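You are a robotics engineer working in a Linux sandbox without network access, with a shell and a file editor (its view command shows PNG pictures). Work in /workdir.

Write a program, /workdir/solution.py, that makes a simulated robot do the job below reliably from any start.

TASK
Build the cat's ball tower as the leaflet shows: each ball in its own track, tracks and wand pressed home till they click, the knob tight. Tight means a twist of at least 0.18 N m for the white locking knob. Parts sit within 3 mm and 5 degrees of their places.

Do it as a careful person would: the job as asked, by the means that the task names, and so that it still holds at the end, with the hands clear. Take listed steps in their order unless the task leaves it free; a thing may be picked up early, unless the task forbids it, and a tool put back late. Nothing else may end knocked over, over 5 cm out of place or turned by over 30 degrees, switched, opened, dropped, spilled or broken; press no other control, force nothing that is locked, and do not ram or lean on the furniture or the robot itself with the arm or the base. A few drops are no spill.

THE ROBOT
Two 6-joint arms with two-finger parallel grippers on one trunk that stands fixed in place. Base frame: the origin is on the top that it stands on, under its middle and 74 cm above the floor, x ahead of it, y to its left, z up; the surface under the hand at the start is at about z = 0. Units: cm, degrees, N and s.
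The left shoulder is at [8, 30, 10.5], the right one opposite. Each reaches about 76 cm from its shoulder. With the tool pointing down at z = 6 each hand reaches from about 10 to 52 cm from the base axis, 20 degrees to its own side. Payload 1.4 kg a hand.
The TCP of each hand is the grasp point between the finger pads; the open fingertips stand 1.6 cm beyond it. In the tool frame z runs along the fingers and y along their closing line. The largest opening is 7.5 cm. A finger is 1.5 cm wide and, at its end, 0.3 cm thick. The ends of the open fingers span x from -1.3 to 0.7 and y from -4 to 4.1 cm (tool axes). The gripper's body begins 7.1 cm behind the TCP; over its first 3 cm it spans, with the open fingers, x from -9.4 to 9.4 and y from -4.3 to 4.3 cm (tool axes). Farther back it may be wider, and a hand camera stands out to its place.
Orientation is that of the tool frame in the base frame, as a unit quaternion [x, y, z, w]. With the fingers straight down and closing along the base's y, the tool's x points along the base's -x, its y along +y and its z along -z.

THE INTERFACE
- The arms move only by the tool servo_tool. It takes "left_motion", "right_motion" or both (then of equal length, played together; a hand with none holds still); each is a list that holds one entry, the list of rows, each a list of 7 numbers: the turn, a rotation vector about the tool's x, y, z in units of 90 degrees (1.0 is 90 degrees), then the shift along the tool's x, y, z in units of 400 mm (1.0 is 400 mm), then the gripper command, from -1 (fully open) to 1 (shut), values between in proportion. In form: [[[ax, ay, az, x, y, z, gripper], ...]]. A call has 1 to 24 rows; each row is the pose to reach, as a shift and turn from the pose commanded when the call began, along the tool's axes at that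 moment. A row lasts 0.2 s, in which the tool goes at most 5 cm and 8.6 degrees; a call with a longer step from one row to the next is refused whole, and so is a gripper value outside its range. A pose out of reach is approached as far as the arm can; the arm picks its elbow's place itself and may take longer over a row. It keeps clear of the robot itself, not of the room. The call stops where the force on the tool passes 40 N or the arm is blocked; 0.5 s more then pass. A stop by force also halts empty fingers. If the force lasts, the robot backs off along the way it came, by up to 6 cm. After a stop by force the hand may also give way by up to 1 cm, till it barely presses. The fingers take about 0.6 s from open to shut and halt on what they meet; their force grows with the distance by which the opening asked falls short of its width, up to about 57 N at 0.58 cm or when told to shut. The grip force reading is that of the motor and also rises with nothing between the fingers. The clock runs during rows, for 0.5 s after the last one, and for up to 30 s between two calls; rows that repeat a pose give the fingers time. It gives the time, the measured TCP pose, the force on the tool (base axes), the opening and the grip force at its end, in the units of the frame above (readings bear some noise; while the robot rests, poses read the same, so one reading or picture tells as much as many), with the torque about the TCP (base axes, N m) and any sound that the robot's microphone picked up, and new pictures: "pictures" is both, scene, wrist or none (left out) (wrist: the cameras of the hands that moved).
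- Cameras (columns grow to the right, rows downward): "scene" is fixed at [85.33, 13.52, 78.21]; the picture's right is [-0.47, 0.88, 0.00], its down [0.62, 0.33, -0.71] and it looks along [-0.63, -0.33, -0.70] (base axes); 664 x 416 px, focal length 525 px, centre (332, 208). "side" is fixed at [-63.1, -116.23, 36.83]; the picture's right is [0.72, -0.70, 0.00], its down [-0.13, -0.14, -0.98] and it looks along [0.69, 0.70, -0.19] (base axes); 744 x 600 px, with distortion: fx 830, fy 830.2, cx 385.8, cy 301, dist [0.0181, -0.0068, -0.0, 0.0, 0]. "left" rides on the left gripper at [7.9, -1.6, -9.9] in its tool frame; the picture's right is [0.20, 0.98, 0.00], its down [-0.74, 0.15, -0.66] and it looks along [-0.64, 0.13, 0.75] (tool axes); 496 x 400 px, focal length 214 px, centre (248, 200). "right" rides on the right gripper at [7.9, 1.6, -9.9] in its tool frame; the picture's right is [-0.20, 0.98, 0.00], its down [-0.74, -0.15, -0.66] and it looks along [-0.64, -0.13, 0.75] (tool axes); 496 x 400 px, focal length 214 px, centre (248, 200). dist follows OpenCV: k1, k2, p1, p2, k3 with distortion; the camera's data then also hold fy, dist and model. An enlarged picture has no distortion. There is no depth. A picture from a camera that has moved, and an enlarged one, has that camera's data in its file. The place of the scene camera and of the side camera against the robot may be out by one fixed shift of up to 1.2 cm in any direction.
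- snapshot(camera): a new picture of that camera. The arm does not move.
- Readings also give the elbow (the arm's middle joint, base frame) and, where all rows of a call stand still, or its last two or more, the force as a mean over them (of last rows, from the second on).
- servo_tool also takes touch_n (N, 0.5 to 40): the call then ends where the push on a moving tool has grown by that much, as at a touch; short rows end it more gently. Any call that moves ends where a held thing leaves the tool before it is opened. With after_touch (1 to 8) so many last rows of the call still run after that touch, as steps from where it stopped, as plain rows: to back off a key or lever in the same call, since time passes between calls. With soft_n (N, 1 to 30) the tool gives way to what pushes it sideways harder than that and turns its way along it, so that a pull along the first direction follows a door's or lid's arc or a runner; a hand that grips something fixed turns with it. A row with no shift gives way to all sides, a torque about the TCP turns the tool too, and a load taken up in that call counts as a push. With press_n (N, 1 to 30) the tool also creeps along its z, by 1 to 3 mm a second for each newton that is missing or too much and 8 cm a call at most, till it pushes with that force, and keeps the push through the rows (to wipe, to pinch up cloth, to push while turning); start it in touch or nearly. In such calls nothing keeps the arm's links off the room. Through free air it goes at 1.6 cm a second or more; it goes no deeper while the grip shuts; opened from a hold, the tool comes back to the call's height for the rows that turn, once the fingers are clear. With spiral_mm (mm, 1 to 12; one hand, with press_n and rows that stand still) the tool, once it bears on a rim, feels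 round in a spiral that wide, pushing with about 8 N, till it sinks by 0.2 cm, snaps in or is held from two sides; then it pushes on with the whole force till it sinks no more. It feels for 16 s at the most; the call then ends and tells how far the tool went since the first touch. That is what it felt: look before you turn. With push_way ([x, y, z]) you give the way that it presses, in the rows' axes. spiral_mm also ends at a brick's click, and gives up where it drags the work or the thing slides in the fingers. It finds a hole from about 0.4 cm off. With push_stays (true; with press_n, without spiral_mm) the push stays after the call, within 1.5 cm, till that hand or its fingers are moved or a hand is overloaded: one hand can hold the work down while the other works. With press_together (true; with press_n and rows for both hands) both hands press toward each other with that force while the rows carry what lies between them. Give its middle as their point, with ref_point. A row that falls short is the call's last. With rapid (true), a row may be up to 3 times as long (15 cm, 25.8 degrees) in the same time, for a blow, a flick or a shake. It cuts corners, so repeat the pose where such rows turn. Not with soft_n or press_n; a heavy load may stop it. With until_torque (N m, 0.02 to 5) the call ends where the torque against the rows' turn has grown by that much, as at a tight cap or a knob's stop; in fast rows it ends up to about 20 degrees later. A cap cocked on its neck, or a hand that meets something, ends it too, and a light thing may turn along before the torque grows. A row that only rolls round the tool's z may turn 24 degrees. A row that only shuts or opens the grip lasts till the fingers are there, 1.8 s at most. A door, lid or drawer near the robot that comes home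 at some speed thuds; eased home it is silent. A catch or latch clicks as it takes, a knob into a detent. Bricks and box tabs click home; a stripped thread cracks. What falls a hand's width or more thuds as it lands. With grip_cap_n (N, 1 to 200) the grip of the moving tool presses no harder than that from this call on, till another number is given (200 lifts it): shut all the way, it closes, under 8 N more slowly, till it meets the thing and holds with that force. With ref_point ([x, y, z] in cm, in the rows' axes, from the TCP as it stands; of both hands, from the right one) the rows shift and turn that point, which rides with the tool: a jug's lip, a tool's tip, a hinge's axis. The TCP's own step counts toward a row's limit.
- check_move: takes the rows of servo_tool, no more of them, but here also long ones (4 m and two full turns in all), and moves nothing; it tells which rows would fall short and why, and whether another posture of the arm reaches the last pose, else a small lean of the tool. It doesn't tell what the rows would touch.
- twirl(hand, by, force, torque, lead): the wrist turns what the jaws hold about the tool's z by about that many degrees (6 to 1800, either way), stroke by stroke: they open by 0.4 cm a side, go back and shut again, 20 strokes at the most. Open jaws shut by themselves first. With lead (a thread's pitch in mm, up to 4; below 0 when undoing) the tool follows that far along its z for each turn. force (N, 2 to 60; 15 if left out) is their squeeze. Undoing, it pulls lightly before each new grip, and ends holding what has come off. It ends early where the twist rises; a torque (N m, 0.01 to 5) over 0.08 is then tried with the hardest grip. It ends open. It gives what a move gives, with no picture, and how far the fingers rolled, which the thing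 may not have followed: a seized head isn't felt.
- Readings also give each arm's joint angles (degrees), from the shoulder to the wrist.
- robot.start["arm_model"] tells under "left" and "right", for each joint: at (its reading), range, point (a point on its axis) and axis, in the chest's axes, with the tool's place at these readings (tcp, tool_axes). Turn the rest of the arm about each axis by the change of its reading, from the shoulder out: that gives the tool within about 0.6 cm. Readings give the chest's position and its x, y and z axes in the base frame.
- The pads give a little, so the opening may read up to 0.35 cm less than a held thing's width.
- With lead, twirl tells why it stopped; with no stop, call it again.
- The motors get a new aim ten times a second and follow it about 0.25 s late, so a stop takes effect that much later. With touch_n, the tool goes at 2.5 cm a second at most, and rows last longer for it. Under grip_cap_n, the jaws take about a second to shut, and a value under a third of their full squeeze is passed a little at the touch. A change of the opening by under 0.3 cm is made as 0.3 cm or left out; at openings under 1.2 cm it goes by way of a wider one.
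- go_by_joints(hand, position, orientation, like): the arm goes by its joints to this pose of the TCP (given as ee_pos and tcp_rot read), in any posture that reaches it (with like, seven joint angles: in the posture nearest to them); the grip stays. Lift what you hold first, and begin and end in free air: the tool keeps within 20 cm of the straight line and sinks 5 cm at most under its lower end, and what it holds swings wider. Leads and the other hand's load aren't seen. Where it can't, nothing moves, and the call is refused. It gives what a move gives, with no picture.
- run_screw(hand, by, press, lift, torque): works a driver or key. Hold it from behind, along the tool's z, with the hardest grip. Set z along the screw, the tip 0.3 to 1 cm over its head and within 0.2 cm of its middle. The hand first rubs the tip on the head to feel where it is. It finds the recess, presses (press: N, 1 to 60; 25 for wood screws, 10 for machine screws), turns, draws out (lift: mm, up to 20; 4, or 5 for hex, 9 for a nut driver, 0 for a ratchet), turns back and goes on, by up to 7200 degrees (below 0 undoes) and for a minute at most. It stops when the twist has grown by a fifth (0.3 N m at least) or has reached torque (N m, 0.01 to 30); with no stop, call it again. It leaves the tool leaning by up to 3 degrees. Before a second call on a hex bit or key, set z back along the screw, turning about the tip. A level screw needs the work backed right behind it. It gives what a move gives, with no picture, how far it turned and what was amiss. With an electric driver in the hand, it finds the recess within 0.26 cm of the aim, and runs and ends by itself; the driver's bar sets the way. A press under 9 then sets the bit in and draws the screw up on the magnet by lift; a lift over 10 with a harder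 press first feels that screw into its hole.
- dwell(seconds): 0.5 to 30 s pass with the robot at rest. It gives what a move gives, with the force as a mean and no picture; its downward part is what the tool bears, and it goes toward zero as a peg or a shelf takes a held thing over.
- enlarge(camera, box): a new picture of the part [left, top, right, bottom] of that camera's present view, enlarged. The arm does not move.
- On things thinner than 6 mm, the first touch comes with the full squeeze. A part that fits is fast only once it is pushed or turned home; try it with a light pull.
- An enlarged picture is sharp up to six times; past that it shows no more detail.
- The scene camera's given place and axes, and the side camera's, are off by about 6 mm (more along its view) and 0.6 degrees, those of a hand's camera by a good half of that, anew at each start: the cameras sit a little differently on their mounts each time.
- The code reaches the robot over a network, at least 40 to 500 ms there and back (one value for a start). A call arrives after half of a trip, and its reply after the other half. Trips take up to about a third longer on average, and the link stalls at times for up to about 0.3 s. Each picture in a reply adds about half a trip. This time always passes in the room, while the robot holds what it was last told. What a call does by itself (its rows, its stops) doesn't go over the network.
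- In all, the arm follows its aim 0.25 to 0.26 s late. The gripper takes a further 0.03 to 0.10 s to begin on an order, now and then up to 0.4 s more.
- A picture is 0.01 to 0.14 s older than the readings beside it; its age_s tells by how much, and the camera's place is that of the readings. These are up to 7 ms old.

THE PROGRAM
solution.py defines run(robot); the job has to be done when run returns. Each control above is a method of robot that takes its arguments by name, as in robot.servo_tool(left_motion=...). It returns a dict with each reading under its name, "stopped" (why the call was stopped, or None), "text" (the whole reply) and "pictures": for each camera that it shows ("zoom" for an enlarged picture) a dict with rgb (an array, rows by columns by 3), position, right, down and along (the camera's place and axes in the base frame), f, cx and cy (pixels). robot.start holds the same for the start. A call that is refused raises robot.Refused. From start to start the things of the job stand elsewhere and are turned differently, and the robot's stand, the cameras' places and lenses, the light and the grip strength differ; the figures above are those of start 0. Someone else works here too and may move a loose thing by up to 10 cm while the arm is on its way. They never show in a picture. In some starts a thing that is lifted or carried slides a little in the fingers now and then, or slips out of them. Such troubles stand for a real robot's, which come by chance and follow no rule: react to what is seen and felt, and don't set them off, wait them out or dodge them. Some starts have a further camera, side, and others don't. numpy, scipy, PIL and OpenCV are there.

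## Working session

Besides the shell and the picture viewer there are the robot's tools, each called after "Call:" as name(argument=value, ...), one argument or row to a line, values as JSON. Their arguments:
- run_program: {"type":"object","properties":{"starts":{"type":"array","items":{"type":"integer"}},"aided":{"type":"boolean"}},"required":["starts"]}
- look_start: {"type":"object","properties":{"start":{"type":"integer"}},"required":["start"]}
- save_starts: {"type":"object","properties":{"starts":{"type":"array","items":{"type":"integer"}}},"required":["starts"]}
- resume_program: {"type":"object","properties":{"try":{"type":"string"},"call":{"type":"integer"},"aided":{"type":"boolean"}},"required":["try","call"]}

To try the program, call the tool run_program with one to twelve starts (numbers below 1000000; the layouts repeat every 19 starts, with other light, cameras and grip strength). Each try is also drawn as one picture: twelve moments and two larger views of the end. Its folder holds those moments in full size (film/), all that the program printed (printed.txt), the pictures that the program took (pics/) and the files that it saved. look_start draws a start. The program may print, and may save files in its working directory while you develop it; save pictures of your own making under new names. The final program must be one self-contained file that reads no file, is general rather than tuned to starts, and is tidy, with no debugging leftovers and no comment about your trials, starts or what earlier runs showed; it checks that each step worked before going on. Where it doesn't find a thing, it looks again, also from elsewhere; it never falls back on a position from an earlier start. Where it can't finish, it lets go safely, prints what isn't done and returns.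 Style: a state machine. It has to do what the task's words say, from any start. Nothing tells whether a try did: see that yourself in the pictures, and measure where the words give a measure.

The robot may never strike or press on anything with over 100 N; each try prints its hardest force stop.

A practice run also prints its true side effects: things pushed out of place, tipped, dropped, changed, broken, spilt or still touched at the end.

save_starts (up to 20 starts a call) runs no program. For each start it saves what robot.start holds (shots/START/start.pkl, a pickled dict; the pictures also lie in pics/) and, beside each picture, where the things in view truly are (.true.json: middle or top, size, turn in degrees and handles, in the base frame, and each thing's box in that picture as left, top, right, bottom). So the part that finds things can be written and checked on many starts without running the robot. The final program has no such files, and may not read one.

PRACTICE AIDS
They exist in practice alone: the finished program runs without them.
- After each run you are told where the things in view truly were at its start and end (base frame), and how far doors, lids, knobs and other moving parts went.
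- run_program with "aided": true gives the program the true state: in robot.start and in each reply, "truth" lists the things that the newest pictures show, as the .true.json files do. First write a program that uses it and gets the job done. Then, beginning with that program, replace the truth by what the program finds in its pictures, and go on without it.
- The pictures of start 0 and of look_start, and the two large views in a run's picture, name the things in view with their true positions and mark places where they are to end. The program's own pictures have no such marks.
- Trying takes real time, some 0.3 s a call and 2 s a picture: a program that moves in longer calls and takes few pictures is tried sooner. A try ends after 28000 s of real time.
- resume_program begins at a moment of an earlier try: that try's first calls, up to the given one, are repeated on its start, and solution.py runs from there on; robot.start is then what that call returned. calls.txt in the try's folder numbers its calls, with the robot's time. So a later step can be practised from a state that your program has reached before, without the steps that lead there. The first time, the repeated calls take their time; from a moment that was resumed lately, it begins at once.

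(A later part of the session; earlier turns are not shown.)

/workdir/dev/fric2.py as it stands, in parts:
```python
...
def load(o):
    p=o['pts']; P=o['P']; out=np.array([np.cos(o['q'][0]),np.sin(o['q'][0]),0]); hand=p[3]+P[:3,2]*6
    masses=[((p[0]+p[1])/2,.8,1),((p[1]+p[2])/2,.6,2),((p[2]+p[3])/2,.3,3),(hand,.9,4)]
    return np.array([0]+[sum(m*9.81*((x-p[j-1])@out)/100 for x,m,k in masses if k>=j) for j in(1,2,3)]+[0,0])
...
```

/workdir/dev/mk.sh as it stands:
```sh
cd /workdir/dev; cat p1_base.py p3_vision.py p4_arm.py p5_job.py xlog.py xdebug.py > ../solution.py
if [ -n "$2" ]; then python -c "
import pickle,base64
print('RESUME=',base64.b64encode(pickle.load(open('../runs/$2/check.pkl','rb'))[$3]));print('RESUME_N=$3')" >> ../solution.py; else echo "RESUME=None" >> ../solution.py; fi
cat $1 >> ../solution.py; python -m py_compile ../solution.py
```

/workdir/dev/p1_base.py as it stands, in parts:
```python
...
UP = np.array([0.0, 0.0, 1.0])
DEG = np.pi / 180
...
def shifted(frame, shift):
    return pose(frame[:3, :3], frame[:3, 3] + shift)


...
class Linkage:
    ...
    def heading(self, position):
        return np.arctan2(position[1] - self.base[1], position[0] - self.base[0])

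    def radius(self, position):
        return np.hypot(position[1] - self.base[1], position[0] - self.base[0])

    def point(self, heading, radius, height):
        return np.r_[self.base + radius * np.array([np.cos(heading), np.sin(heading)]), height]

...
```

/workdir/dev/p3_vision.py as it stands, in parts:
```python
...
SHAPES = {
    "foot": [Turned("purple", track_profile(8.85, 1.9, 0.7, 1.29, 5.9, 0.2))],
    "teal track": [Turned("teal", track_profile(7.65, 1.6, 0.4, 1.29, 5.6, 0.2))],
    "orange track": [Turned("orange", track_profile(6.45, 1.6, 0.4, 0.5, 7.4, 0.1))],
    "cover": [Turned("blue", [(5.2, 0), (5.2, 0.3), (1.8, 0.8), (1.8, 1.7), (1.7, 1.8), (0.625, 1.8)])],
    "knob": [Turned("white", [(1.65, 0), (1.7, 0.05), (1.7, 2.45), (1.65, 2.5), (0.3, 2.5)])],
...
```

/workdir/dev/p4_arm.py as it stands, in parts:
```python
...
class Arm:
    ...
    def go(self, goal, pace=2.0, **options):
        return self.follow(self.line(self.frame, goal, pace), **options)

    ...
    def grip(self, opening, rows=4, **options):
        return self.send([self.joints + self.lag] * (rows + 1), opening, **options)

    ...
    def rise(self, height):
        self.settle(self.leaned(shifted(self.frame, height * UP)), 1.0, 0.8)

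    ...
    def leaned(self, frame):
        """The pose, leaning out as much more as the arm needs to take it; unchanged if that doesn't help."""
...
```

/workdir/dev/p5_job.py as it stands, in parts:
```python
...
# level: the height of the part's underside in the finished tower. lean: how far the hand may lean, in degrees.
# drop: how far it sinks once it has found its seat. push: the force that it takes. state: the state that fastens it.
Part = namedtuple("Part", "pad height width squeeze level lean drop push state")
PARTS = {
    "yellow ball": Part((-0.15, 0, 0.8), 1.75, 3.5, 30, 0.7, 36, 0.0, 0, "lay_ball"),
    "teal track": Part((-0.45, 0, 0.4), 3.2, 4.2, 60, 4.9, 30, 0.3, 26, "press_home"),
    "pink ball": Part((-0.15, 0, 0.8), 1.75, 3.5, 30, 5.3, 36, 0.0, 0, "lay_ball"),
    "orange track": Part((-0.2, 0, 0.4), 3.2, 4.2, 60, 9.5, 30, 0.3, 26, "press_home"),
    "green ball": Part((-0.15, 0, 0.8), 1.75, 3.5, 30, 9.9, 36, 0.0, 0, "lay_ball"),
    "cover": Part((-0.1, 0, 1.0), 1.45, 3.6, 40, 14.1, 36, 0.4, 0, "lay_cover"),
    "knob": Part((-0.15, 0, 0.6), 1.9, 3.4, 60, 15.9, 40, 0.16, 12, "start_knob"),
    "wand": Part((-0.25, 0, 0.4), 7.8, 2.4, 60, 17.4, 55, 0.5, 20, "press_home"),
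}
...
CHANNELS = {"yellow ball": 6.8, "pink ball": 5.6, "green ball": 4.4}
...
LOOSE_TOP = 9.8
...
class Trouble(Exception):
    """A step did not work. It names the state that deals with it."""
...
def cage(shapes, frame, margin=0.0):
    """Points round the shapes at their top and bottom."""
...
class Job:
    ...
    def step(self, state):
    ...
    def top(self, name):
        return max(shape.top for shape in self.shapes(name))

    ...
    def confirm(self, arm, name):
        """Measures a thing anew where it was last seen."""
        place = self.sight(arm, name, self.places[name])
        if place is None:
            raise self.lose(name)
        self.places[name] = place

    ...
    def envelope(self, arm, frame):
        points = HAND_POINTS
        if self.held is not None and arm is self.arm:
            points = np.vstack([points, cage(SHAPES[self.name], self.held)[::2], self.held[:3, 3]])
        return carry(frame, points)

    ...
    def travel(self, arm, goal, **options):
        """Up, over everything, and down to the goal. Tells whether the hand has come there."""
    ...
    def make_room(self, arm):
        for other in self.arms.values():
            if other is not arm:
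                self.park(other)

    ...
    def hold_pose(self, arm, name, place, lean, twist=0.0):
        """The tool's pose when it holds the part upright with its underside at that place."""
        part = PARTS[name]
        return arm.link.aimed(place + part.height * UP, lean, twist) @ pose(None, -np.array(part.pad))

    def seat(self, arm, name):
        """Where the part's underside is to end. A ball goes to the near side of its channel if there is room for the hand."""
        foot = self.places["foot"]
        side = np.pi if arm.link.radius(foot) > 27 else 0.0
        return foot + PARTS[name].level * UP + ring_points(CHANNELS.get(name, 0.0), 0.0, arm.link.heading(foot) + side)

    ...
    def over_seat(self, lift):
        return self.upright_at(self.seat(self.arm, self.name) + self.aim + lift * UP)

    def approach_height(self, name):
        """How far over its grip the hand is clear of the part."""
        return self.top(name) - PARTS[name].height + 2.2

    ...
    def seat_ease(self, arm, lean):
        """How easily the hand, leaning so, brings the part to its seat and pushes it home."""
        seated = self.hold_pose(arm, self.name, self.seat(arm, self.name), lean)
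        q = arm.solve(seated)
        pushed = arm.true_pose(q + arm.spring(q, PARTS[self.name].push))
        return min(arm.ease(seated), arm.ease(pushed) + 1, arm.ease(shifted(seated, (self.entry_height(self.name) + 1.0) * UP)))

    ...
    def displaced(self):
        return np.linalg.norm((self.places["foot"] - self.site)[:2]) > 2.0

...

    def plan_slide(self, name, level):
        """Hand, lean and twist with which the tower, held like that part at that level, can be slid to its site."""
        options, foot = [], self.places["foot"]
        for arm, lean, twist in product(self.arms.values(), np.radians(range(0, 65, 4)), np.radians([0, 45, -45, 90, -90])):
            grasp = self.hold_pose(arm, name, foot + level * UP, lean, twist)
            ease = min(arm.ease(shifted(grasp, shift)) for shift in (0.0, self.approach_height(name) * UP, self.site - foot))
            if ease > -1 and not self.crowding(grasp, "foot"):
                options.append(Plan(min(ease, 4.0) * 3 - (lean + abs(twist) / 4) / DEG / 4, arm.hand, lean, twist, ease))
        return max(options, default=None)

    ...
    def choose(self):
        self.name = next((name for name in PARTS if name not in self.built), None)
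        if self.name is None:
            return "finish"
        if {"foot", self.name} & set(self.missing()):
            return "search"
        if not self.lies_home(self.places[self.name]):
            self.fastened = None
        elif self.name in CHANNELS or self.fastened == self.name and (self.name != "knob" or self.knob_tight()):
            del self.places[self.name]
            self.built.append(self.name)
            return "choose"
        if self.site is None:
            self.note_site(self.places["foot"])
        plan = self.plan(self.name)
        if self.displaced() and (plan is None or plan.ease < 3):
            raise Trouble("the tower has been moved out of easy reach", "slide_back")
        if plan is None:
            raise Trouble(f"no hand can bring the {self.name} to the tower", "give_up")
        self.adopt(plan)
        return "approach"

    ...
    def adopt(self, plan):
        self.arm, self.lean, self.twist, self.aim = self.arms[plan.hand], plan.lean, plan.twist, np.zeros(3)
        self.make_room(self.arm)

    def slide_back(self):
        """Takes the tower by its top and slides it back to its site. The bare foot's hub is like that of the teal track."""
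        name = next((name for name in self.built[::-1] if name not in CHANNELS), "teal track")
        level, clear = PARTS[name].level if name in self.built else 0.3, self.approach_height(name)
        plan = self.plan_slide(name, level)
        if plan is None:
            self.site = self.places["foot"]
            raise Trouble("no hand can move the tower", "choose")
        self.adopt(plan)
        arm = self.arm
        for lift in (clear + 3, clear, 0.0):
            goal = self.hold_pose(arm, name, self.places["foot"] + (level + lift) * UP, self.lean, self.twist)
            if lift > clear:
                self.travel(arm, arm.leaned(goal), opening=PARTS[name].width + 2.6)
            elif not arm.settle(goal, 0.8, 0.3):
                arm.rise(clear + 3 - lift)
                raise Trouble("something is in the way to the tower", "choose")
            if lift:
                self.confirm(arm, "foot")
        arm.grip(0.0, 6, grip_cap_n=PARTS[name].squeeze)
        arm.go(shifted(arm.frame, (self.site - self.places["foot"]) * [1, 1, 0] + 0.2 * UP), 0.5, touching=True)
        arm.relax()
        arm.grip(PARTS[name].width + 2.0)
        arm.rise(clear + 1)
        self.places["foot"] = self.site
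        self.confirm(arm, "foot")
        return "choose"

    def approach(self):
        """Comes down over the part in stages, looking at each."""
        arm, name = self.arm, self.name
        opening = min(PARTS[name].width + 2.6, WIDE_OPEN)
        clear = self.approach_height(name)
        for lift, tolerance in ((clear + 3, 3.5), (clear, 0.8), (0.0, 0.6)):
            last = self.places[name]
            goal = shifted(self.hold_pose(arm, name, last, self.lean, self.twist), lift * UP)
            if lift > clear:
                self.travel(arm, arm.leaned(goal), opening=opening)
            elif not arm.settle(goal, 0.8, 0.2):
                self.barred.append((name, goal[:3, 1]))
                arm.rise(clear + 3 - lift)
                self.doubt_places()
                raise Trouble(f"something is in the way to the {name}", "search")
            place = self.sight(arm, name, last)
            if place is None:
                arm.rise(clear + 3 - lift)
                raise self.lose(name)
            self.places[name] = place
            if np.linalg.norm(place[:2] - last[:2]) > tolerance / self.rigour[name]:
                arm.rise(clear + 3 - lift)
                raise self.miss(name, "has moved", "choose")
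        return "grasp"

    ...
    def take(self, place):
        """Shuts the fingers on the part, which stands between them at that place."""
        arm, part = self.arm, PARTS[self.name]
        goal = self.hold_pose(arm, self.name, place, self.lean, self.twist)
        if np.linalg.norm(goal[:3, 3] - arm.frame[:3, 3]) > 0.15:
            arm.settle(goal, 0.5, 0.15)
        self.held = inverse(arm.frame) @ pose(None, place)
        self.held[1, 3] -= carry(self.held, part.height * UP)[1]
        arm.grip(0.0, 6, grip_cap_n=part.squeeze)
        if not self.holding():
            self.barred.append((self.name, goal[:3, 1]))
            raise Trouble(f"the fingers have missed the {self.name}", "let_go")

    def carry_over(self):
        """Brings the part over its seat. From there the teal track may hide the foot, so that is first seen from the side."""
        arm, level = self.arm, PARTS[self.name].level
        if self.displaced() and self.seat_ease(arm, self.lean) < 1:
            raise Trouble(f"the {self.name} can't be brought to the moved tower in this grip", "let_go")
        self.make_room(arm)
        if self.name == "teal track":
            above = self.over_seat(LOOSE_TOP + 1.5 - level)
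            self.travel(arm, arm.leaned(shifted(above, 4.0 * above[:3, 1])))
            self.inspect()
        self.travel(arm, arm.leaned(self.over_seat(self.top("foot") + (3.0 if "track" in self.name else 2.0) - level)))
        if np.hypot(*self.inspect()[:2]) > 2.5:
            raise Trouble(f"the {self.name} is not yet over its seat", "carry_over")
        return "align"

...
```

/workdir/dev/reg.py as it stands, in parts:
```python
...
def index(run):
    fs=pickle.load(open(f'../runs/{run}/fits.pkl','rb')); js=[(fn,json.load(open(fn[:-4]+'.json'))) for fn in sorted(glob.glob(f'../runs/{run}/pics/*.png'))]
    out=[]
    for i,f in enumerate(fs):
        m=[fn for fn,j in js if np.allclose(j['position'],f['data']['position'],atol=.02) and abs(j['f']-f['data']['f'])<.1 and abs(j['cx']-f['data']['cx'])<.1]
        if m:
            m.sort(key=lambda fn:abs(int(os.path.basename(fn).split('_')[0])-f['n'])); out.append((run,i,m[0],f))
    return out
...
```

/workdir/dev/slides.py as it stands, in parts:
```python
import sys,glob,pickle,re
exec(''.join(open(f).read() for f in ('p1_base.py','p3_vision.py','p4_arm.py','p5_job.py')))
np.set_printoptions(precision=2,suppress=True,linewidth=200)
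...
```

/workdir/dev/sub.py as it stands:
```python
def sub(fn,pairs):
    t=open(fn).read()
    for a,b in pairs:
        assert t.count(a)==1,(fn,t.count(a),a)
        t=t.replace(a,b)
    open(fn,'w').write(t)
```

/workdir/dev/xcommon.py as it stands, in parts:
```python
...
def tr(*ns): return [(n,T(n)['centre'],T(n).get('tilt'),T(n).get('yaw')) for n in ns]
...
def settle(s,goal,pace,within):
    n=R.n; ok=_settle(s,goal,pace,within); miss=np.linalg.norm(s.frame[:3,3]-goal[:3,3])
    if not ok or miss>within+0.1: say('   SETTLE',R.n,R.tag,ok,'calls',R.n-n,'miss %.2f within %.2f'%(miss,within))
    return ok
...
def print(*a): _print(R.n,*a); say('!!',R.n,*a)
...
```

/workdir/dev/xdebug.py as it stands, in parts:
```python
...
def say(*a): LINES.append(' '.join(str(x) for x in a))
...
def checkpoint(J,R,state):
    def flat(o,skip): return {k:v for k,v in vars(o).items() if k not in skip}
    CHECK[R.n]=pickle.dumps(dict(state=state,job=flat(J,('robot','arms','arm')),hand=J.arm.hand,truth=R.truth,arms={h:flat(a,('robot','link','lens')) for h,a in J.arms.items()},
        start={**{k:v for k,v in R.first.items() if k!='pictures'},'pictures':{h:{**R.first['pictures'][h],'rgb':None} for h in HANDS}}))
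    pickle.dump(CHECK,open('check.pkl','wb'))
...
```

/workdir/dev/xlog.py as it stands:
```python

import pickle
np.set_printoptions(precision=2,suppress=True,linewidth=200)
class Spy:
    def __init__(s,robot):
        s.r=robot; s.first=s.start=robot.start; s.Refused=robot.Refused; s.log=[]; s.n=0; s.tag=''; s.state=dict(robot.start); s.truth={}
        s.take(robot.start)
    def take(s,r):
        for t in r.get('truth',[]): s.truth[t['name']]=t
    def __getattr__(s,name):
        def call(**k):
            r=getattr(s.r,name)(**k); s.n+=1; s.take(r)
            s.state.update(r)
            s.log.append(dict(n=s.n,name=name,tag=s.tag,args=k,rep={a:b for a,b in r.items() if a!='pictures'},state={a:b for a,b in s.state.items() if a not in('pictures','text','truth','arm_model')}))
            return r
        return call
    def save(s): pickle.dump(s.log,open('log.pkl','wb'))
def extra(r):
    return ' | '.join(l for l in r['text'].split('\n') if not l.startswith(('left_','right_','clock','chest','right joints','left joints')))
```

```bash
cd /workdir/dev; grep -B12 -A3 "not where it was" ../runs/024_start39/say.txt | cut -c1-200; grep -B12 -A3 "!! 40" ../runs/028_start103/say.txt | cut -c1-200; python - <<'E'
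from sub import sub
sub('p5_job.py',[
('side = np.pi if arm.link.radius(foot) > 27 else 0.0','side = np.pi if arm.link.radius(self.site) > 27 else 0.0'),
('''            points = np.vstack([points, cage(SHAPES[self.name], self.held)[::2], self.held[:3, 3]])
''','''            lowest = shifted(self.held, (0, 0, PARTS[self.name].slip))
            points = np.vstack([points, cage(SHAPES[self.name], lowest)[::2], lowest[:3, 3]])
'''),
('self.top("foot") + (3.0 if "track" in self.name else 2.0) - level)))','self.top("foot") + max(part.slip + 1.0, 2.0) - part.level)))'),
('arm, level = self.arm, PARTS[self.name].level\n        if self.displaced()','arm, part = self.arm, PARTS[self.name]\n        if self.displaced()'),
('self.over_seat(LOOSE_TOP + 1.5 - level)','self.over_seat(LOOSE_TOP + part.slip - part.level)'),
('''# drop: how far it sinks once it has found its seat. push: the force that it takes. state: the state that fastens it.
Part = namedtuple("Part", "pad height width squeeze level lean drop push state")''',
'''# slip: how far it can slide in the fingers and still be held. drop: how far it sinks once it has found its seat.
# push: the force that it takes. state: the state that fastens it.
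Part = namedtuple("Part", "pad height width squeeze level lean slip drop push state")'''),
('30, 0.7, 36, 0.0','30, 0.7, 36, 0.5, 0.0'),('30, 5.3, 36, 0.0','30, 5.3, 36, 0.5, 0.0'),('30, 9.9, 36, 0.0','30, 9.9, 36, 0.5, 0.0'),
('4.9, 30, 0.3','4.9, 30, 2.2, 0.3'),('9.5, 30, 0.3','9.5, 30, 2.2, 0.3'),('14.1, 36, 0.4','14.1, 36, 0.7, 0.4'),('15.9, 40, 0.16','15.9, 40, 1.0, 0.16'),('17.4, 55, 0.5','17.4, 55, 0.7, 0.5'),
])
E
sed -n 1,22p p5_job.py
```

```text
114 STATE lay_ball pink ball right 4 0 t 209.1
115 STATE release pink ball right 4 0 t 211.6
117 STATE verify pink ball right 4 0 t 215.3
118 STATE choose pink ball right 4 0 t 215.3
120 STATE approach orange track left 12 0 t 226.2
  fit62 123 orange1 sup 0.57 col 0.99 seen 1.00 sd 0.01 0.08 [ 30.85 -10.34   0.91] axis [0.77 0.91] chg [0.81 0.25 0.51]
  fit63 127 orange1 sup 0.57 col 0.99 seen 0.98 sd 0.00 0.08 [ 31.16 -10.31   0.75] axis [0.31 0.18] chg [0.66 0.49 0.35]
  fit64 130 orange1 sup 0.56 col 0.99 seen 0.86 sd 0.01 0.10 [ 31.23 -10.55   0.53] axis [-0.29  0.08] chg [0.57 0.36 0.13]
130 STATE grasp orange track left 12 0 t 246.8
135 STATE carry_over orange track left 12 0 t 254.8
  fit65 137 orange1 sup 0.60 col 0.99 seen 0.86 sd 0.01 0.11 [26.57 11.5  10.76] axis [-3.6   5.11] chg [ 0.25 -0.24 -2.11]
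  fit66 137 purple2 sup 0.17 col 0.45 seen 0.10 sd 0.04 0.24 [26.16 13.09  0.05] axis [ 0.03 -0.  ] chg [ 1.2  -0.59 -0.  ]
!! 137 carry_over: the foot is not where it was
137 STATE search orange track left 12 0 t 259.4
  fit67 143 purple2 sup 0.66 col 0.87 seen 0.57 sd 0.01 0.06 [21.89 18.57 -0.1 ] axis [-0.57  0.29] chg [ 0.59  1.07 -0.1 ]
143 STATE carry_over orange track left 12 0 t 276.6
25 STATE approach yellow ball right 2 -25 t 52.3
  fit30 27 yellow1 sup 0.90 col 0.98 seen 0.60 sd 0.02 0.30 [ 19.18 -16.77   0.44] axis [-0. -0.] chg [-0.05  0.03 -0.12]
  fit31 29 yellow1 sup 0.91 col 0.98 seen 0.60 sd 0.02 0.30 [ 19.2  -16.57   0.44] axis [-0.  0.] chg [-0.12  0.06  0.  ]
  fit32 31 yellow1 sup 0.71 col 0.96 seen 0.60 sd 0.02 0.30 [ 19.11 -16.34   0.38] axis [ 0. -0.] chg [-0.03 -0.1  -0.06]
31 STATE grasp yellow ball right 2 -25 t 61.1
34 STATE carry_over yellow ball right 2 0 t 67.3
  fit33 36 yellow1 sup 0.83 col 0.98 seen 0.36 sd 0.02 0.10 [25.19  5.76  8.01] axis [-0.49 -0.4 ] chg [ 0.1   0.14 -0.23]
  fit34 36 purple1 sup 0.47 col 0.96 seen 5.41 sd 0.01 0.10 [29.71 10.73  0.22] axis [-2.14  1.38] chg [ 1.51 -0.88  0.26]
   offset [-0.92  0.79  7.09] aim [0. 0.] [('yellow', [24.3, 6.3, 9.8], 1, -50.0), ('foot', [28.7, 11.6, 3.0], 0, 124.0)]
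36 STATE align yellow ball right 2 0 t 71.7
  fit35 40 yellow1 sup 0.85 col 0.93 seen 0.36 sd 0.02 0.10 [26.03  4.83  3.54] axis [-0.16 -0.6 ] chg [-0.13 -0.16  0.35]
  fit36 40 purple1 sup 0.34 col 0.93 seen 5.02 sd 0.01 0.10 [29.68 10.91  0.24] axis [-1.    0.41] chg [0.19 0.04 0.02]
!! 40 align: the foot is not where it was
40 STATE search yellow ball right 2 0 t 78.1
  fit37 46 purple1 sup 0.73 col 1.00 seen 8.81 sd 0.00 0.07 [27.89 11.36 -0.03] axis [ 0.88 -0.33] chg [ 1.24 -1.14 -0.03]
46 STATE carry_over yellow ball right 2 0 t 95.8


# ---------------------------------------------------------------- the parts

# pad: the point in the tool frame that takes the part's axis at 'height'. width: what the fingers meet there.
# level: the height of the part's underside in the finished tower. lean: how far the hand may lean, in degrees.
# slip: how far it can slide in the fingers and still be held. drop: how far it sinks once it has found its seat.
# push: the force that it takes. state: the state that fastens it.
Part = namedtuple("Part", "pad height width squeeze level lean slip drop push state")
PARTS = {
    "yellow ball": Part((-0.15, 0, 0.8), 1.75, 3.5, 30, 0.7, 36, 0.5, 0.0, 0, "lay_ball"),
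    "teal track": Part((-0.45, 0, 0.4), 3.2, 4.2, 60, 4.9, 30, 2.2, 0.3, 26, "press_home"),
    "pink ball": Part((-0.15, 0, 0.8), 1.75, 3.5, 30, 5.3, 36, 0.5, 0.0, 0, "lay_ball"),
    "orange track": Part((-0.2, 0, 0.4), 3.2, 4.2, 60, 9.5, 30, 2.2, 0.3, 26, "press_home"),
    "green ball": Part((-0.15, 0, 0.8), 1.75, 3.5, 30, 9.9, 36, 0.5, 0.0, 0, "lay_ball"),
    "cover": Part((-0.1, 0, 1.0), 1.45, 3.6, 40, 14.1, 36, 0.7, 0.4, 0, "lay_cover"),
    "knob": Part((-0.15, 0, 0.6), 1.9, 3.4, 60, 15.9, 40, 1.0, 0.16, 12, "start_knob"),
    "wand": Part((-0.25, 0, 0.4), 7.8, 2.4, 60, 17.4, 55, 0.7, 0.5, 20, "press_home"),
}
Plan = namedtuple("Plan", "merit hand lean twist ease")
CHANNELS = {"yellow ball": 6.8, "pink ball": 5.6, "green ball": 4.4}
TABLE = ((8.0, 44.5), (-74.0, 66.0))
```

```bash
cd /workdir/dev; cat xcommon.py > xslide.py; cat >> xslide.py <<'E'
def main(s):
    done=set(); rng=np.random.default_rng(int(abs(R.start['left_ee_pos'][0])*100))
    while s!='done':
        nxt=next((n for n in PARTS if n not in J.built),None)
        if s=='choose' and J.site is not None and nxt in('teal track','orange track','cover','knob','wand') and nxt not in done and 'foot' in J.places:
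            done.add(nxt); home=J.site.copy(); link=min((a.link for a in J.arms.values()),key=lambda l:l.radius(home))
            J.site=link.point(link.heading(home)+rng.uniform(-.15,.15),max(rng.uniform(13.3,15),link.radius(home)-10),0)
            print('TEST displace',nxt,J.site); J.name=nxt; R.tag='test'
            s=J.step('slide_back'); print('TEST result',J.arm.hand,J.lean/DEG,J.twist/DEG,J.places.get('foot'),tr('foot')); J.site=home
        say(R.n,'STATE',s,J.name,J.arm.hand,'%.0f %.0f'%(J.lean/DEG,J.twist/DEG),'t',R.state['clock']); R.tag=s; checkpoint(J,R,s)
        was=s; s=J.step(s)
        if was=='slide_back': print('BACK',J.arm.hand,J.lean/DEG,J.twist/DEG,J.places.get('foot'),tr('foot'))
E
sh mk.sh xslide.py
```

```text
(no output)
```

Call:
run_program(
  starts=[8024,8021,8027,8025],
  aided=true,
)

```text
start 8024: the program ran to its end; ended at 710 s after 328 calls; force stops 0; side effects: none; picture: runs/038_start8024/film.png
truly, at the start (base frame, cm): purple track foot middle [23.7, -30.1, 3.0], turned -86.0 degrees; yellow track ball middle [21.3, -55.6, 2.2], turned -89.0 degrees; pink track ball middle [21.4, -63.6, 2.2], turned -89.0 degrees; green track ball middle [21.2, -47.6, 2.2], turned -89.0 degrees; blue track cover middle [37.2, 2.1, 1.3], turned -109.0 degrees; teal track middle [22.0, -2.6, 3.2], turned -109.0 degrees; orange track middle [34.7, -50.5, 4.1], turned -89.0 degrees; white locking knob middle [30.4, -63.5, 1.7], turned -89.0 degrees; red teaser wand middle [39.9, -63.9, 5.2], turned -89.0 degrees; ball tower leaflet middle [57.9, -25.3, 13.3], turned -90.0 degrees; purple t-shirt middle [59.2, 23.8, 4.4], its own corners (two of the hem, then the upper outer ends) [[49.8, 23.0, 0.3], [60.2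, 25.6, 0.2], [51.1, 10.9, 1.2], [52.3, 29.7, 0.1]], the middle of its top edge [70.2, 20.6, 0.5], 12% lying open; grey ball tray middle [30.8, -55.5, 0.9], turned -89.0 degrees; white track tray middle [27.9, -1.0, 0.6], turned -109.0 degrees; beige component tray middle [25.0, -29.8, -27.6], turned -90.0 degrees; game token middle [80.0, -40.0, -0.3], turned 90.0 degrees; game token middle [80.0, -40.0, -0.8], turned 60.0 degrees
truly, at the end (base frame, cm): purple track foot middle [22.4, -29.6, 3.0], turned -102.0 degrees; yellow track ball middle [29.1, -30.6, 2.5], turned -44.0 degrees; pink track ball middle [27.0, -32.7, 7.1], turned -55.0 degrees; green track ball middle [26.7, -30.8, 11.7], turned 14.0 degrees; blue track cover middle [37.2, 2.1, 1.3], turned -109.0 degrees; teal track middle [22.4, -29.6, 7.7], turned 178.0 degrees; orange track middle [22.4, -29.6, 13.2], turned -66.0 degrees; white locking knob middle [30.4, -63.5, 1.7], turned -89.0 degrees; red teaser wand middle [39.9, -63.9, 5.2], turned -89.0 degrees; grey ball tray middle [30.8, -55.5, 0.9], turned -89.0 degrees
45 TEST displace teal track [ 19.7  -28.25   0.  ]
56 TEST result right 0.0 -45.0 [ 20.46 -28.54   0.01] [('foot', [20.5, -28.3, 3.0], 0, -87.0)]
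56 choose: the tower has been moved out of easy reach
67 BACK right 0.0 -45.0 [ 23.46 -29.75   0.01] [('foot', [23.6, -29.5, 3.0], 0, -88.0)]
126 TEST displace orange track [ 19.77 -29.17   0.  ]
137 TEST result right 0.0 -45.0 [ 23.26 -29.86   0.01] [('foot', [23.3, -29.6, 3.0], 0, -88.0)]
193 TEST displace cover [ 19.59 -31.61   0.  ]
206 TEST result right 32.0 45.0 [ 20.63 -31.2    0.01] [('foot', [20.7, -31.0, 3.0], 0, -88.0)]
206 choose: the tower has been moved out of easy reach
227 slide_back: the foot is not where it was
227 BACK left 56.0 0.0 None [('foot', [20.7, -31.0, 3.0], 0, -88.0)]
233 choose: the tower has been moved out of easy reach
250 BACK left 56.0 0.0 [ 20.38 -30.73   0.  ] [('foot', [21.0, -30.4, 3.0], 0, -93.0)]
250 choose: the tower has been moved out of easy reach
266 BACK left 56.0 0.0 [ 21.16 -30.     0.02] [('foot', [21.6, -30.0, 3.0], 0, -96.0)]
266 choose: the tower has been moved out of easy reach
276 slide_back: something is in the way to the tower
276 BACK left 56.0 0.0 [ 20.82 -30.02   0.  ] [('foot', [21.6, -30.0, 3.0], 0, -96.0)]
276 choose: the tower has been moved out of easy reach
291 BACK left 56.0 0.0 [ 21.49 -29.91  -0.07] [('foot', [22.0, -29.8, 3.0], 0, -98.0)]
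291 choose: the tower has been moved out of easy reach
300 slide_back: something is in the way to the tower
300 BACK left 56.0 0.0 [ 21.2  -29.79   0.  ] [('foot', [22.0, -29.8, 3.0], 0, -98.0)]
300 choose: the tower has been moved out of easy reach
310 slide_back: something is in the way to the tower
310 BACK left 56.0 0.0 [ 21.53 -29.78  -0.12] [('foot', [22.0, -29.9, 3.0], 0, -98.0)]
310 choose: the tower has been moved out of easy reach
324 BACK left 56.0 0.0 [ 21.65 -29.64   0.01] [('foot', [22.4, -29.6, 3.0], 0, -102.0)]
324 choose: the tower has been moved out of easy reach
324 Not done: cover, knob, wand

start 8021: the program ran to its end; ended at 1338 s after 649 calls; force stops 0; side effects: none; picture: runs/038_start8021/film.png
truly, at the start (base frame, cm): purple track foot middle [23.7, -21.9, 3.0], turned -168.0 degrees; yellow track ball middle [18.4, -56.7, 2.2], turned -73.0 degrees; pink track ball middle [20.7, -64.4, 2.2], turned -73.0 degrees; green track ball middle [16.1, -49.1, 2.2], turned -73.0 degrees; blue track cover middle [37.1, 14.4, 1.3], turned -90.0 degrees; teal track middle [24.2, 5.0, 3.2], turned -90.0 degrees; orange track middle [29.9, -48.1, 4.1], turned -73.0 degrees; white locking knob middle [29.4, -61.8, 1.7], turned -73.0 degrees; red teaser wand middle [38.6, -59.6, 5.2], turned -73.0 degrees; ball tower leaflet middle [57.5, -25.3, 13.3], turned -90.0 degrees; purple t-shirt middle [59.2, 23.8, 4.4], its own corners (two of the hem, then the upper outer ends) [[49.8, 23.0, 0.3], [60.2, 25.6, 0.2], [51.1, 10.9, 1.2], [52.3, 29.7, 0.1]], the middle of its top edge [70.2, 20.6, 0.5], 12% lying open; white track tray middle [29.2, 8.4, 0.6], turned -90.0 degrees; grey ball tray middle [27.5, -54.0, 0.9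], turned -73.0 degrees; game token middle [80.0, -40.0, -0.3], turned 90.0 degrees; game token middle [80.0, -40.0, -0.8], turned 60.0 degrees; game token middle [80.0, -40.0, -1.2], turned 30.0 degrees
truly, at the end (base frame, cm): purple track foot middle [21.7, -22.1, 3.0], turned -169.0 degrees; yellow track ball middle [28.1, -20.3, 2.5], turned 45.0 degrees; pink track ball middle [27.3, -21.6, 7.1], turned -135.0 degrees; green track ball middle [25.7, -23.8, 11.7], turned 82.0 degrees; blue track cover middle [21.8, -22.2, 15.0], turned -118.0 degrees; teal track middle [21.7, -22.1, 7.7], turned -129.0 degrees; orange track middle [21.7, -22.1, 13.2], turned -5.0 degrees; white locking knob middle [21.7, -22.1, 17.2], turned 31.0 degrees; red teaser wand middle [21.7, -22.1, 22.0], turned -6.0 degrees; grey ball tray middle [27.5, -54.0, 0.9], turned -73.0 degrees
47 TEST displace teal track [ 17.92 -23.98   0.  ]
58 TEST result right 0.0 -45.0 [ 24.01 -21.94  -0.01] [('foot', [23.4, -22.0, 3.0], 0, -168.0)]
117 TEST displace orange track [ 19.38 -25.39   0.  ]
128 TEST result right 0.0 -45.0 [ 23.54 -22.69   0.01] [('foot', [23.1, -22.8, 3.0], 0, -169.0)]
131 approach: the orange track has moved
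185 TEST displace cover [ 18.03 -24.09   0.  ]
196 TEST result right 28.0 -45.0 [ 19.6  -23.17  -0.02] [('foot', [18.8, -23.3, 3.0], 0, -169.0)]
196 choose: the tower has been moved out of easy reach
215 BACK left 40.0 0.0 [ 22.29 -22.1   -0.  ] [('foot', [22.1, -22.1, 3.0], 0, -170.0)]
245 TEST displace knob [ 18.52 -24.45   0.  ]
260 TEST result left 40.0 0.0 [ 22.44 -22.52   0.12] [('foot', [22.1, -22.2, 3.0], 0, -171.0)]
575 The knob is tight: it stood 0.36 N m.
579 TEST displace wand [ 18.99 -24.54   0.  ]
595 TEST result left 44.0 0.0 [ 21.95 -22.17   0.01] [('foot', [21.7, -22.1, 3.0], 0, -169.0)]
595 choose: the tower has been moved out of easy reach
610 BACK right 24.0 0.0 [ 22.37 -22.1    0.  ] [('foot', [21.7, -22.1, 3.0], 0, -169.0)]
649 The ball tower is built.

start 8027: the program ran to its end; ended at 811 s after 397 calls; force stops 0; side effects: none; picture: runs/038_start8027/film.png
truly, at the start (base frame, cm): purple track foot middle [24.4, 17.8, 3.0], turned 33.0 degrees; yellow track ball middle [18.7, -15.8, 2.2], turned -82.0 degrees; pink track ball middle [19.8, -23.8, 2.2], turned -82.0 degrees; green track ball middle [17.6, -7.9, 2.2], turned -82.0 degrees; blue track cover middle [38.8, 52.0, 1.3], turned -92.0 degrees; teal track middle [25.7, 43.1, 3.2], turned -92.0 degrees; orange track middle [31.3, -9.0, 4.1], turned -82.0 degrees; white locking knob middle [28.7, -22.5, 1.7], turned -82.0 degrees; red teaser wand middle [38.2, -21.7, 5.2], turned -82.0 degrees; ball tower leaflet middle [57.2, 15.7, 13.3], turned -91.0 degrees; white track tray middle [30.8, 46.3, 0.6], turned -92.0 degrees; grey ball tray middle [28.1, -14.5, 0.9], turned -82.0 degrees; purple t-shirt middle [59.2, 63.8, 4.4], its own corners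 (two of the hem, then the upper outer ends) [[49.8, 63.0, 0.3], [60.2, 65.6, 0.2], [51.1, 50.9, 1.2], [52.3, 69.7, 0.1]], the middle of its top edge [70.2, 60.6, 0.5], 12% lying open; model tower middle [83.0, 33.0, 0.6], turned -172.0 degrees
truly, at the end (base frame, cm): purple track foot middle [21.8, 20.0, 3.0], turned 35.0 degrees; yellow track ball middle [27.6, 16.3, 2.5], turned -33.0 degrees; pink track ball middle [26.7, 17.5, 7.1], turned 158.0 degrees; green track ball middle [25.6, 17.9, 11.7], turned -27.0 degrees; blue track cover middle [21.8, 20.0, 15.0], turned -158.0 degrees; teal track middle [21.8, 20.0, 7.7], turned -155.0 degrees; orange track middle [21.8, 20.0, 13.2], turned -47.0 degrees; white locking knob middle [28.7, -22.5, 1.7], turned -82.0 degrees; red teaser wand middle [38.2, -21.7, 5.2], turned -82.0 degrees; white track tray middle [30.8, 46.3, 0.6], turned -92.0 degrees; grey ball tray middle [28.1, -14.5, 0.9], turned -82.0 degrees
52 TEST displace teal track [18.99 22.9   0.  ]
63 TEST result left 0.0 45.0 [20.66 21.38 -0.01] [('foot', [21.1, 21.4, 3.0], 0, 33.0)]
63 choose: the tower has been moved out of easy reach
74 BACK left 0.0 45.0 [22.78 19.53  0.05] [('foot', [23.2, 19.5, 3.0], 0, 32.0)]
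135 TEST displace orange track [17.34 21.72  0.  ]
146 slide_back: the foot is not where it was
146 TEST result left 0.0 45.0 None [('foot', [22.9, 19.7, 3.0], 0, 32.0)]
214 TEST displace cover [17.92 22.01  0.  ]
225 TEST result left 20.0 45.0 [21.28 20.5   0.02] [('foot', [21.4, 20.6, 3.0], 0, 32.0)]
251 TEST displace knob [19.24 23.7   0.  ]
262 TEST result left 24.0 45.0 [21.4  20.76  0.02] [('foot', [21.5, 20.7, 3.0], 0, 32.0)]
262 choose: the tower has been moved out of easy reach
273 BACK left 16.0 0.0 [21.32 20.56  0.05] [('foot', [21.5, 20.7, 3.0], 0, 32.0)]
273 choose: the tower has been moved out of easy reach
284 BACK left 16.0 0.0 [21.3  20.37  0.01] [('foot', [21.5, 20.5, 3.0], 0, 33.0)]
284 choose: the tower has been moved out of easy reach
295 BACK left 16.0 0.0 [21.31 20.3   0.04] [('foot', [21.5, 20.4, 3.0], 0, 34.0)]
295 choose: the tower has been moved out of easy reach
306 BACK left 16.0 0.0 [21.4  20.25  0.01] [('foot', [21.6, 20.4, 3.0], 0, 34.0)]
306 choose: the tower has been moved out of easy reach
317 BACK left 12.0 0.0 [21.42 20.21  0.05] [('foot', [21.6, 20.3, 3.0], 0, 34.0)]
317 choose: the tower has been moved out of easy reach
328 BACK left 16.0 0.0 [21.44 20.08  0.  ] [('foot', [21.6, 20.3, 3.0], 0, 34.0)]
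328 choose: the tower has been moved out of easy reach
339 BACK left 12.0 0.0 [21.46 20.04  0.02] [('foot', [21.6, 20.2, 3.0], 0, 34.0)]
339 choose: the tower has been moved out of easy reach
350 BACK left 12.0 0.0 [21.51 20.04  0.02] [('foot', [21.7, 20.1, 3.0], 0, 35.0)]
350 choose: the tower has been moved out of easy reach
361 BACK left 12.0 0.0 [21.53 19.94  0.02] [('foot', [21.7, 20.1, 3.0], 0, 35.0)]
361 choose: the tower has been moved out of easy reach
372 BACK left 12.0 0.0 [21.52 19.86  0.03] [('foot', [21.7, 20.0, 3.0], 0, 35.0)]
372 choose: the tower has been moved out of easy reach
383 BACK left 12.0 0.0 [21.6  19.91  0.03] [('foot', [21.8, 20.0, 3.0], 0, 35.0)]
383 choose: the tower has been moved out of easy reach
394 BACK left 12.0 0.0 [21.65 19.86  0.02] [('foot', [21.8, 20.0, 3.0], 0, 35.0)]
394 choose: the tower has been moved out of easy reach
394 Not done: knob, wand

start 8025: the program ran to its end; ended at 1213 s after 685 calls; force stops 0; side effects: none; picture: runs/038_start8025/film.png
truly, at the start (base frame, cm): purple track foot middle [27.8, -25.6, 3.0], turned 47.0 degrees; yellow track ball middle [20.8, -55.8, 2.2], turned -88.0 degrees; pink track ball middle [21.1, -63.8, 2.2], turned -88.0 degrees; green track ball middle [20.5, -47.8, 2.2], turned -88.0 degrees; blue track cover middle [32.9, 14.7, 1.3], turned -72.0 degrees; teal track middle [23.7, 1.7, 3.2], turned -72.0 degrees; orange track middle [34.1, -50.3, 4.1], turned -88.0 degrees; white locking knob middle [30.1, -63.5, 1.7], turned -88.0 degrees; red teaser wand middle [39.6, -63.6, 5.2], turned -88.0 degrees; ball tower leaflet middle [58.5, -29.6, 13.3], turned -91.0 degrees; purple t-shirt middle [59.2, 23.8, 4.4], its own corners (two of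 the hem, then the upper outer ends) [[49.8, 23.0, 0.3], [60.2, 25.6, 0.2], [51.1, 10.9, 1.2], [52.3, 29.7, 0.1]], the middle of its top edge [70.2, 20.6, 0.5], 12% lying open; white track tray middle [27.3, 6.6, 0.6], turned -72.0 degrees; grey ball tray middle [30.3, -55.4, 0.9], turned -88.0 degrees; beige component tray middle [25.0, -29.8, -27.6], turned -90.0 degrees; game token middle [80.0, -40.0, -0.3], turned 90.0 degrees; model tower middle [83.0, -24.0, 0.6], turned 0.0 degrees
truly, at the end (base frame, cm): purple track foot middle [25.5, -26.8, 3.0], turned 50.0 degrees; yellow track ball middle [32.0, -25.2, 2.5], turned -4.0 degrees; pink track ball middle [30.6, -24.9, 7.1], turned 118.0 degrees; green track ball middle [29.6, -25.6, 11.7], turned -156.0 degrees; blue track cover middle [25.6, -26.8, 15.0], turned -33.0 degrees; teal track middle [25.5, -26.8, 7.7], turned -122.0 degrees; orange track middle [25.5, -26.8, 13.2], turned -37.0 degrees; white locking knob middle [25.5, -26.8, 17.2], turned 21.0 degrees; red teaser wand middle [39.6, -63.6, 5.2], turned -88.0 degrees; grey ball tray middle [30.3, -55.4, 0.9], turned -88.0 degrees
truly, parts that move: brown mailer right front ear turns from 90 (shut) to 0 (open) degrees: -0 at the start, -0 to -0 on the way, -0 at the end
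 -25.6, 3.0], 0, 49.0)]
152 TEST displace orange track [ 19.56 -24.89   0.  ]
163 slide_back: the foot is not where it was
163 TEST result right 0.0 -45.0 None [('foot', [27.1, -25.7, 3.0], 0, 48.0)]
222 TEST displace cover [ 19.58 -25.89   0.  ]
233 slide_back: the foot is not where it was
233 TEST result right 16.0 45.0 None [('foot', [26.6, -25.4, 3.0], 0, 50.0)]
264 TEST displace knob [ 19.78 -26.66   0.  ]
275 slide_back: the foot is not where it was
275 TEST result right 12.0 -45.0 None [('foot', [26.6, -25.6, 3.0], 0, 49.0)]
535 The knob is tight: it stood 0.38 N m.
539 TEST displace wand [ 19.9  -28.71   0.  ]
550 TEST result right 24.0 -45.0 [ 23.76 -26.37  -1.05] [('foot', [25.0, -26.8, 3.0], 0, 49.0)]
550 choose: the tower has been moved out of easy reach
561 BACK right 12.0 0.0 [ 23.96 -26.6    0.09] [('foot', [25.0, -26.9, 3.0], 0, 49.0)]
561 choose: the tower has been moved out of easy reach
572 BACK right 16.0 0.0 [ 24.03 -26.66   0.06] [('foot', [25.1, -26.9, 3.0], 0, 49.0)]
572 choose: the tower has been moved out of easy reach
583 BACK right 16.0 0.0 [ 24.08 -26.59   0.06] [('foot', [25.1, -26.9, 3.0], 0, 49.0)]
583 choose: the tower has been moved out of easy reach
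594 BACK right 16.0 0.0 [ 24.11 -26.57   0.07] [('foot', [25.2, -26.8, 3.0], 0, 49.0)]
594 choose: the tower has been moved out of easy reach
605 BACK right 16.0 0.0 [ 24.12 -26.54   0.07] [('foot', [25.2, -26.8, 3.0], 0, 49.0)]
605 choose: the tower has been moved out of easy reach
616 BACK right 16.0 0.0 [ 24.17 -26.56   0.04] [('foot', [25.3, -26.8, 3.0], 0, 49.0)]
616 choose: the tower has been moved out of easy reach
627 BACK right 16.0 0.0 [ 24.23 -26.59   0.07] [('foot', [25.3, -26.8, 3.0], 0, 49.0)]
627 choose: the tower has been moved out of easy reach
638 BACK right 16.0 0.0 [ 24.26 -26.62   0.07] [('foot', [25.3, -26.8, 3.0], 0, 49.0)]
638 choose: the tower has been moved out of easy reach
650 BACK right 16.0 0.0 [ 24.34 -26.58   0.05] [('foot', [25.4, -26.8, 3.0], 0, 50.0)]
650 choose: the tower has been moved out of easy reach
661 BACK right 16.0 0.0 [ 24.37 -26.65   0.04] [('foot', [25.4, -26.9, 3.0], 0, 50.0)]
661 choose: the tower has been moved out of easy reach
672 BACK right 16.0 0.0 [ 24.4  -26.58   0.07] [('foot', [25.5, -26.8, 3.0], 0, 50.0)]
672 choose: the tower has been moved out of easy reach
683 BACK right 16.0 0.0 [ 24.46 -26.62   0.04] [('foot', [25.5, -26.8, 3.0], 0, 50.0)]
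683 choose: the tower has been moved out of easy reach
683 Not done: wand
```

```bash
cd /workdir/runs; python - <<'E'
import pickle,numpy as np
np.set_printoptions(precision=2,suppress=True,linewidth=200)
for d,a,b in (('038_start8021',52,58),('038_start8027',268,273),('038_start8025',157,163)):
  L=pickle.load(open(d+'/log.pkl','rb'))
  for e in L:
    if a<=e['n']<=b and e['name']=='servo_tool':
        k=e['args']; h='right' if 'right_motion' in k else 'left'; rows=np.array(k[h+'_motion'][0]); r=e['rep']
        print(e['n'],len(rows),(rows*[90,90,90,40,40,40,1])[-1],r[h+'_ee_pos'],r[h+'_joint angles'],r[h+'_ft_force'],r[h+'_finger_gap'],[l for l in r['text'].split('\n') if not l.startswith(('left','right_','chest','clock','right joints'))])
E
```

```text
52 8 [-0.03  0.23 -1.79  0.1  -0.06  4.52 -0.81] [23.21, -21.92, 4.0] [17.4, -5.6, 0.0, 129.8, 57.6, 90.5, 38.1] [0.7, -0.5, 3.0] 6.76 []
53 6 [0. 0. 0. 0. 0. 0. 1.] [23.25, -21.88, 3.99] [17.4, -5.5, 0.0, 129.8, 57.4, 90.4, 38.1] [0.9, 1.6, 4.6] 4.16 []
54 16 [ 0.16  0.34  0.58  5.36 -4.59 -0.27  1.  ] [21.96, -22.53, 5.33] [16.2, -22.7, 0.0, 138.6, 53.7, 89.8, 37.4] [9.4, 5.5, 11.0] 4.14 []
55 7 [ -8.21 -10.79   0.75  -4.71   3.59  -1.59   1.  ] [22.24, -22.39, 5.38] [16.1, -22.5, 0.0, 138.4, 53.1, 89.6, 37.4] [-2.7, 1.3, -0.9] 4.14 []
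56 4 [ 0.    0.    0.    0.    0.    0.   -0.65] [22.24, -22.38, 5.37] [16.2, -22.5, 0.0, 138.4, 53.1, 89.6, 37.3] [0.1, 0.1, -1.0] 6.24 []
57 8 [-0.71 -0.92  0.63 -1.2   0.99 -6.02 -0.65] [22.4, -22.36, 10.99] [16.1, -23.7, 0.0, 126.3, 66.2, 89.6, 37.4] [0.1, 0.6, -4.1] 6.24 []
268 6 [0. 0. 0. 0. 0. 0. 1.] [21.38, 20.72, 16.56] [31.0, -24.3, 0.0, 113.5, 74.8, 89.1, -2.9] [4.4, 0.4, 4.3] 3.46 []
269 10 [-0.04 -0.99 -1.15 -4.61 -0.29  0.56  1.  ] [22.42, 19.84, 17.14] [32.1, -17.5, 0.0, 107.8, 77.6, 89.9, -1.8] [-7.0, 6.4, 0.0] 3.46 []
270 7 [ 0.16  5.12  0.18  3.05  0.13 -1.05  1.  ] [21.84, 20.3, 17.12] [32.1, -17.5, 0.0, 107.8, 79.3, 90.2, -2.0] [-0.9, 0.7, -0.6] 3.46 []
271 4 [ 0.    0.    0.    0.    0.    0.   -0.49] [22.15, 20.1, 17.12] [32.2, -17.5, 0.0, 107.8, 78.5, 90.2, -1.9] [-0.8, -0.3, -0.4] 5.56 []
272 6 [ 0.2  -2.94 -0.41 -0.32  0.04 -4.11 -0.49] [22.24, 20.12, 20.75] [31.9, -18.2, 0.0, 99.7, 83.7, 90.1, -2.0] [-0.7, -1.5, -4.0] 5.56 []
157 8 [ 0.97  1.2   0.02  0.37 -0.2   5.13 -0.81] [27.29, -25.58, 8.54] [5.6, -7.2, 0.0, 119.8, 63.9, 91.4, 38.2] [-0.8, 1.4, 2.9] 6.76 []
158 6 [0. 0. 0. 0. 0. 0. 1.] [27.28, -25.6, 8.53] [5.5, -7.2, 0.0, 119.8, 63.9, 91.3, 38.2] [0.3, 2.6, 4.4] 4.1 []
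159 16 [ 0.11  0.39 -0.5   6.42 -3.48 -0.92  1.  ] [24.96, -25.25, 10.27] [8.8, -23.6, 0.0, 127.8, 61.3, 93.6, 41.0] [9.7, -4.2, 12.1] 4.1 []
160 7 [ -6.04 -11.13  -0.14  -4.6    2.47  -1.58   1.  ] [25.34, -25.42, 10.37] [8.3, -23.5, 0.0, 127.6, 60.7, 93.9, 40.8] [2.2, 0.5, -0.8] 4.1 []
161 4 [ 0.    0.    0.    0.    0.    0.   -0.65] [25.34, -25.42, 10.37] [8.3, -23.5, 0.0, 127.6, 60.8, 93.9, 40.9] [1.8, 0.4, 0.2] 6.2 []
162 8 [-0.26 -0.3   0.02 -1.56  0.89 -5.68 -0.65] [25.27, -25.41, 15.96] [8.3, -22.4, 0.0, 114.1, 73.1, 93.9, 40.7] [-3.4, -0.2, -5.4] 6.2 []
```

```bash
cd /workdir/dev; python - <<'E'
from sub import sub
t=open('p5_job.py').read()
a=t.index('    def slide_back(self):'); b=t.index('    def approach(self):')
t=t[:a]+'''    def move_tower(self):
        """Lifts the tower by its top, if that is fast, and sets it on its site. The foot's hub is like the teal track's."""
        name = next((name for name in self.built[::-1] if name not in CHANNELS), "teal track")
        level, clear = PARTS[name].level if name in self.built else 0.3, self.approach_height(name)
        plan = self.plan_move(name, level)
        if plan is None or name == "cover":
            self.site = self.places["foot"]
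            raise Trouble("the tower has to stay where it is", "choose")
        arm = self.adopt(plan)
        for lift in (clear + 3, clear, 0.0):
            goal = self.hold_pose(arm, name, self.places["foot"] + (level + lift) * UP, self.lean, self.twist)
            if lift > clear:
                self.travel(arm, arm.leaned(goal), opening=PARTS[name].width + 2.6)
            elif not arm.settle(goal, 0.8, 0.3):
                arm.rise(clear + 3 - lift)
                raise Trouble("something is in the way to the tower", "choose")
            if lift:
                self.confirm(arm, "foot")
        arm.grip(0.0, 6, grip_cap_n=PARTS[name].squeeze)
        way = (self.site - self.places["foot"]) * [1, 1, 0]
        for shift in (2 * UP, way + 2 * UP, way + 0.5 * UP):
            arm.settle(shifted(goal, shift), 0.6, 0.4)
        arm.go(shifted(goal, way - 0.5 * UP), 0.3, touching=True)
        arm.grip(PARTS[name].width + 2.0)
        arm.rise(clear + 1)
        self.places["foot"] = self.site
        self.confirm(arm, "foot")
        self.site = self.places["foot"]
        return "choose"

'''+t[b:]
open('p5_job.py','w').write(t)
sub('p5_job.py',[('"slide_back")','"move_tower")'),('def plan_slide','def plan_move'),('can be slid to its site','can be set on its site'),
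('plan.ease < 3','plan.ease < 1.5'),('self.seat_ease(arm, self.lean) < 1:','self.seat_ease(arm, self.lean) < 0.5:'),
('''        self.make_room(self.arm)

    def move_tower''','''        self.make_room(self.arm)
        return self.arm

    def move_tower''')])
t=open('xslide.py').read().replace('slide_back','move_tower').replace("'cover','knob','wand')","'cover','wand')")
open('xslide.py','w').write(t)
E
sh mk.sh xslide.py
```

```text
(no output)
```

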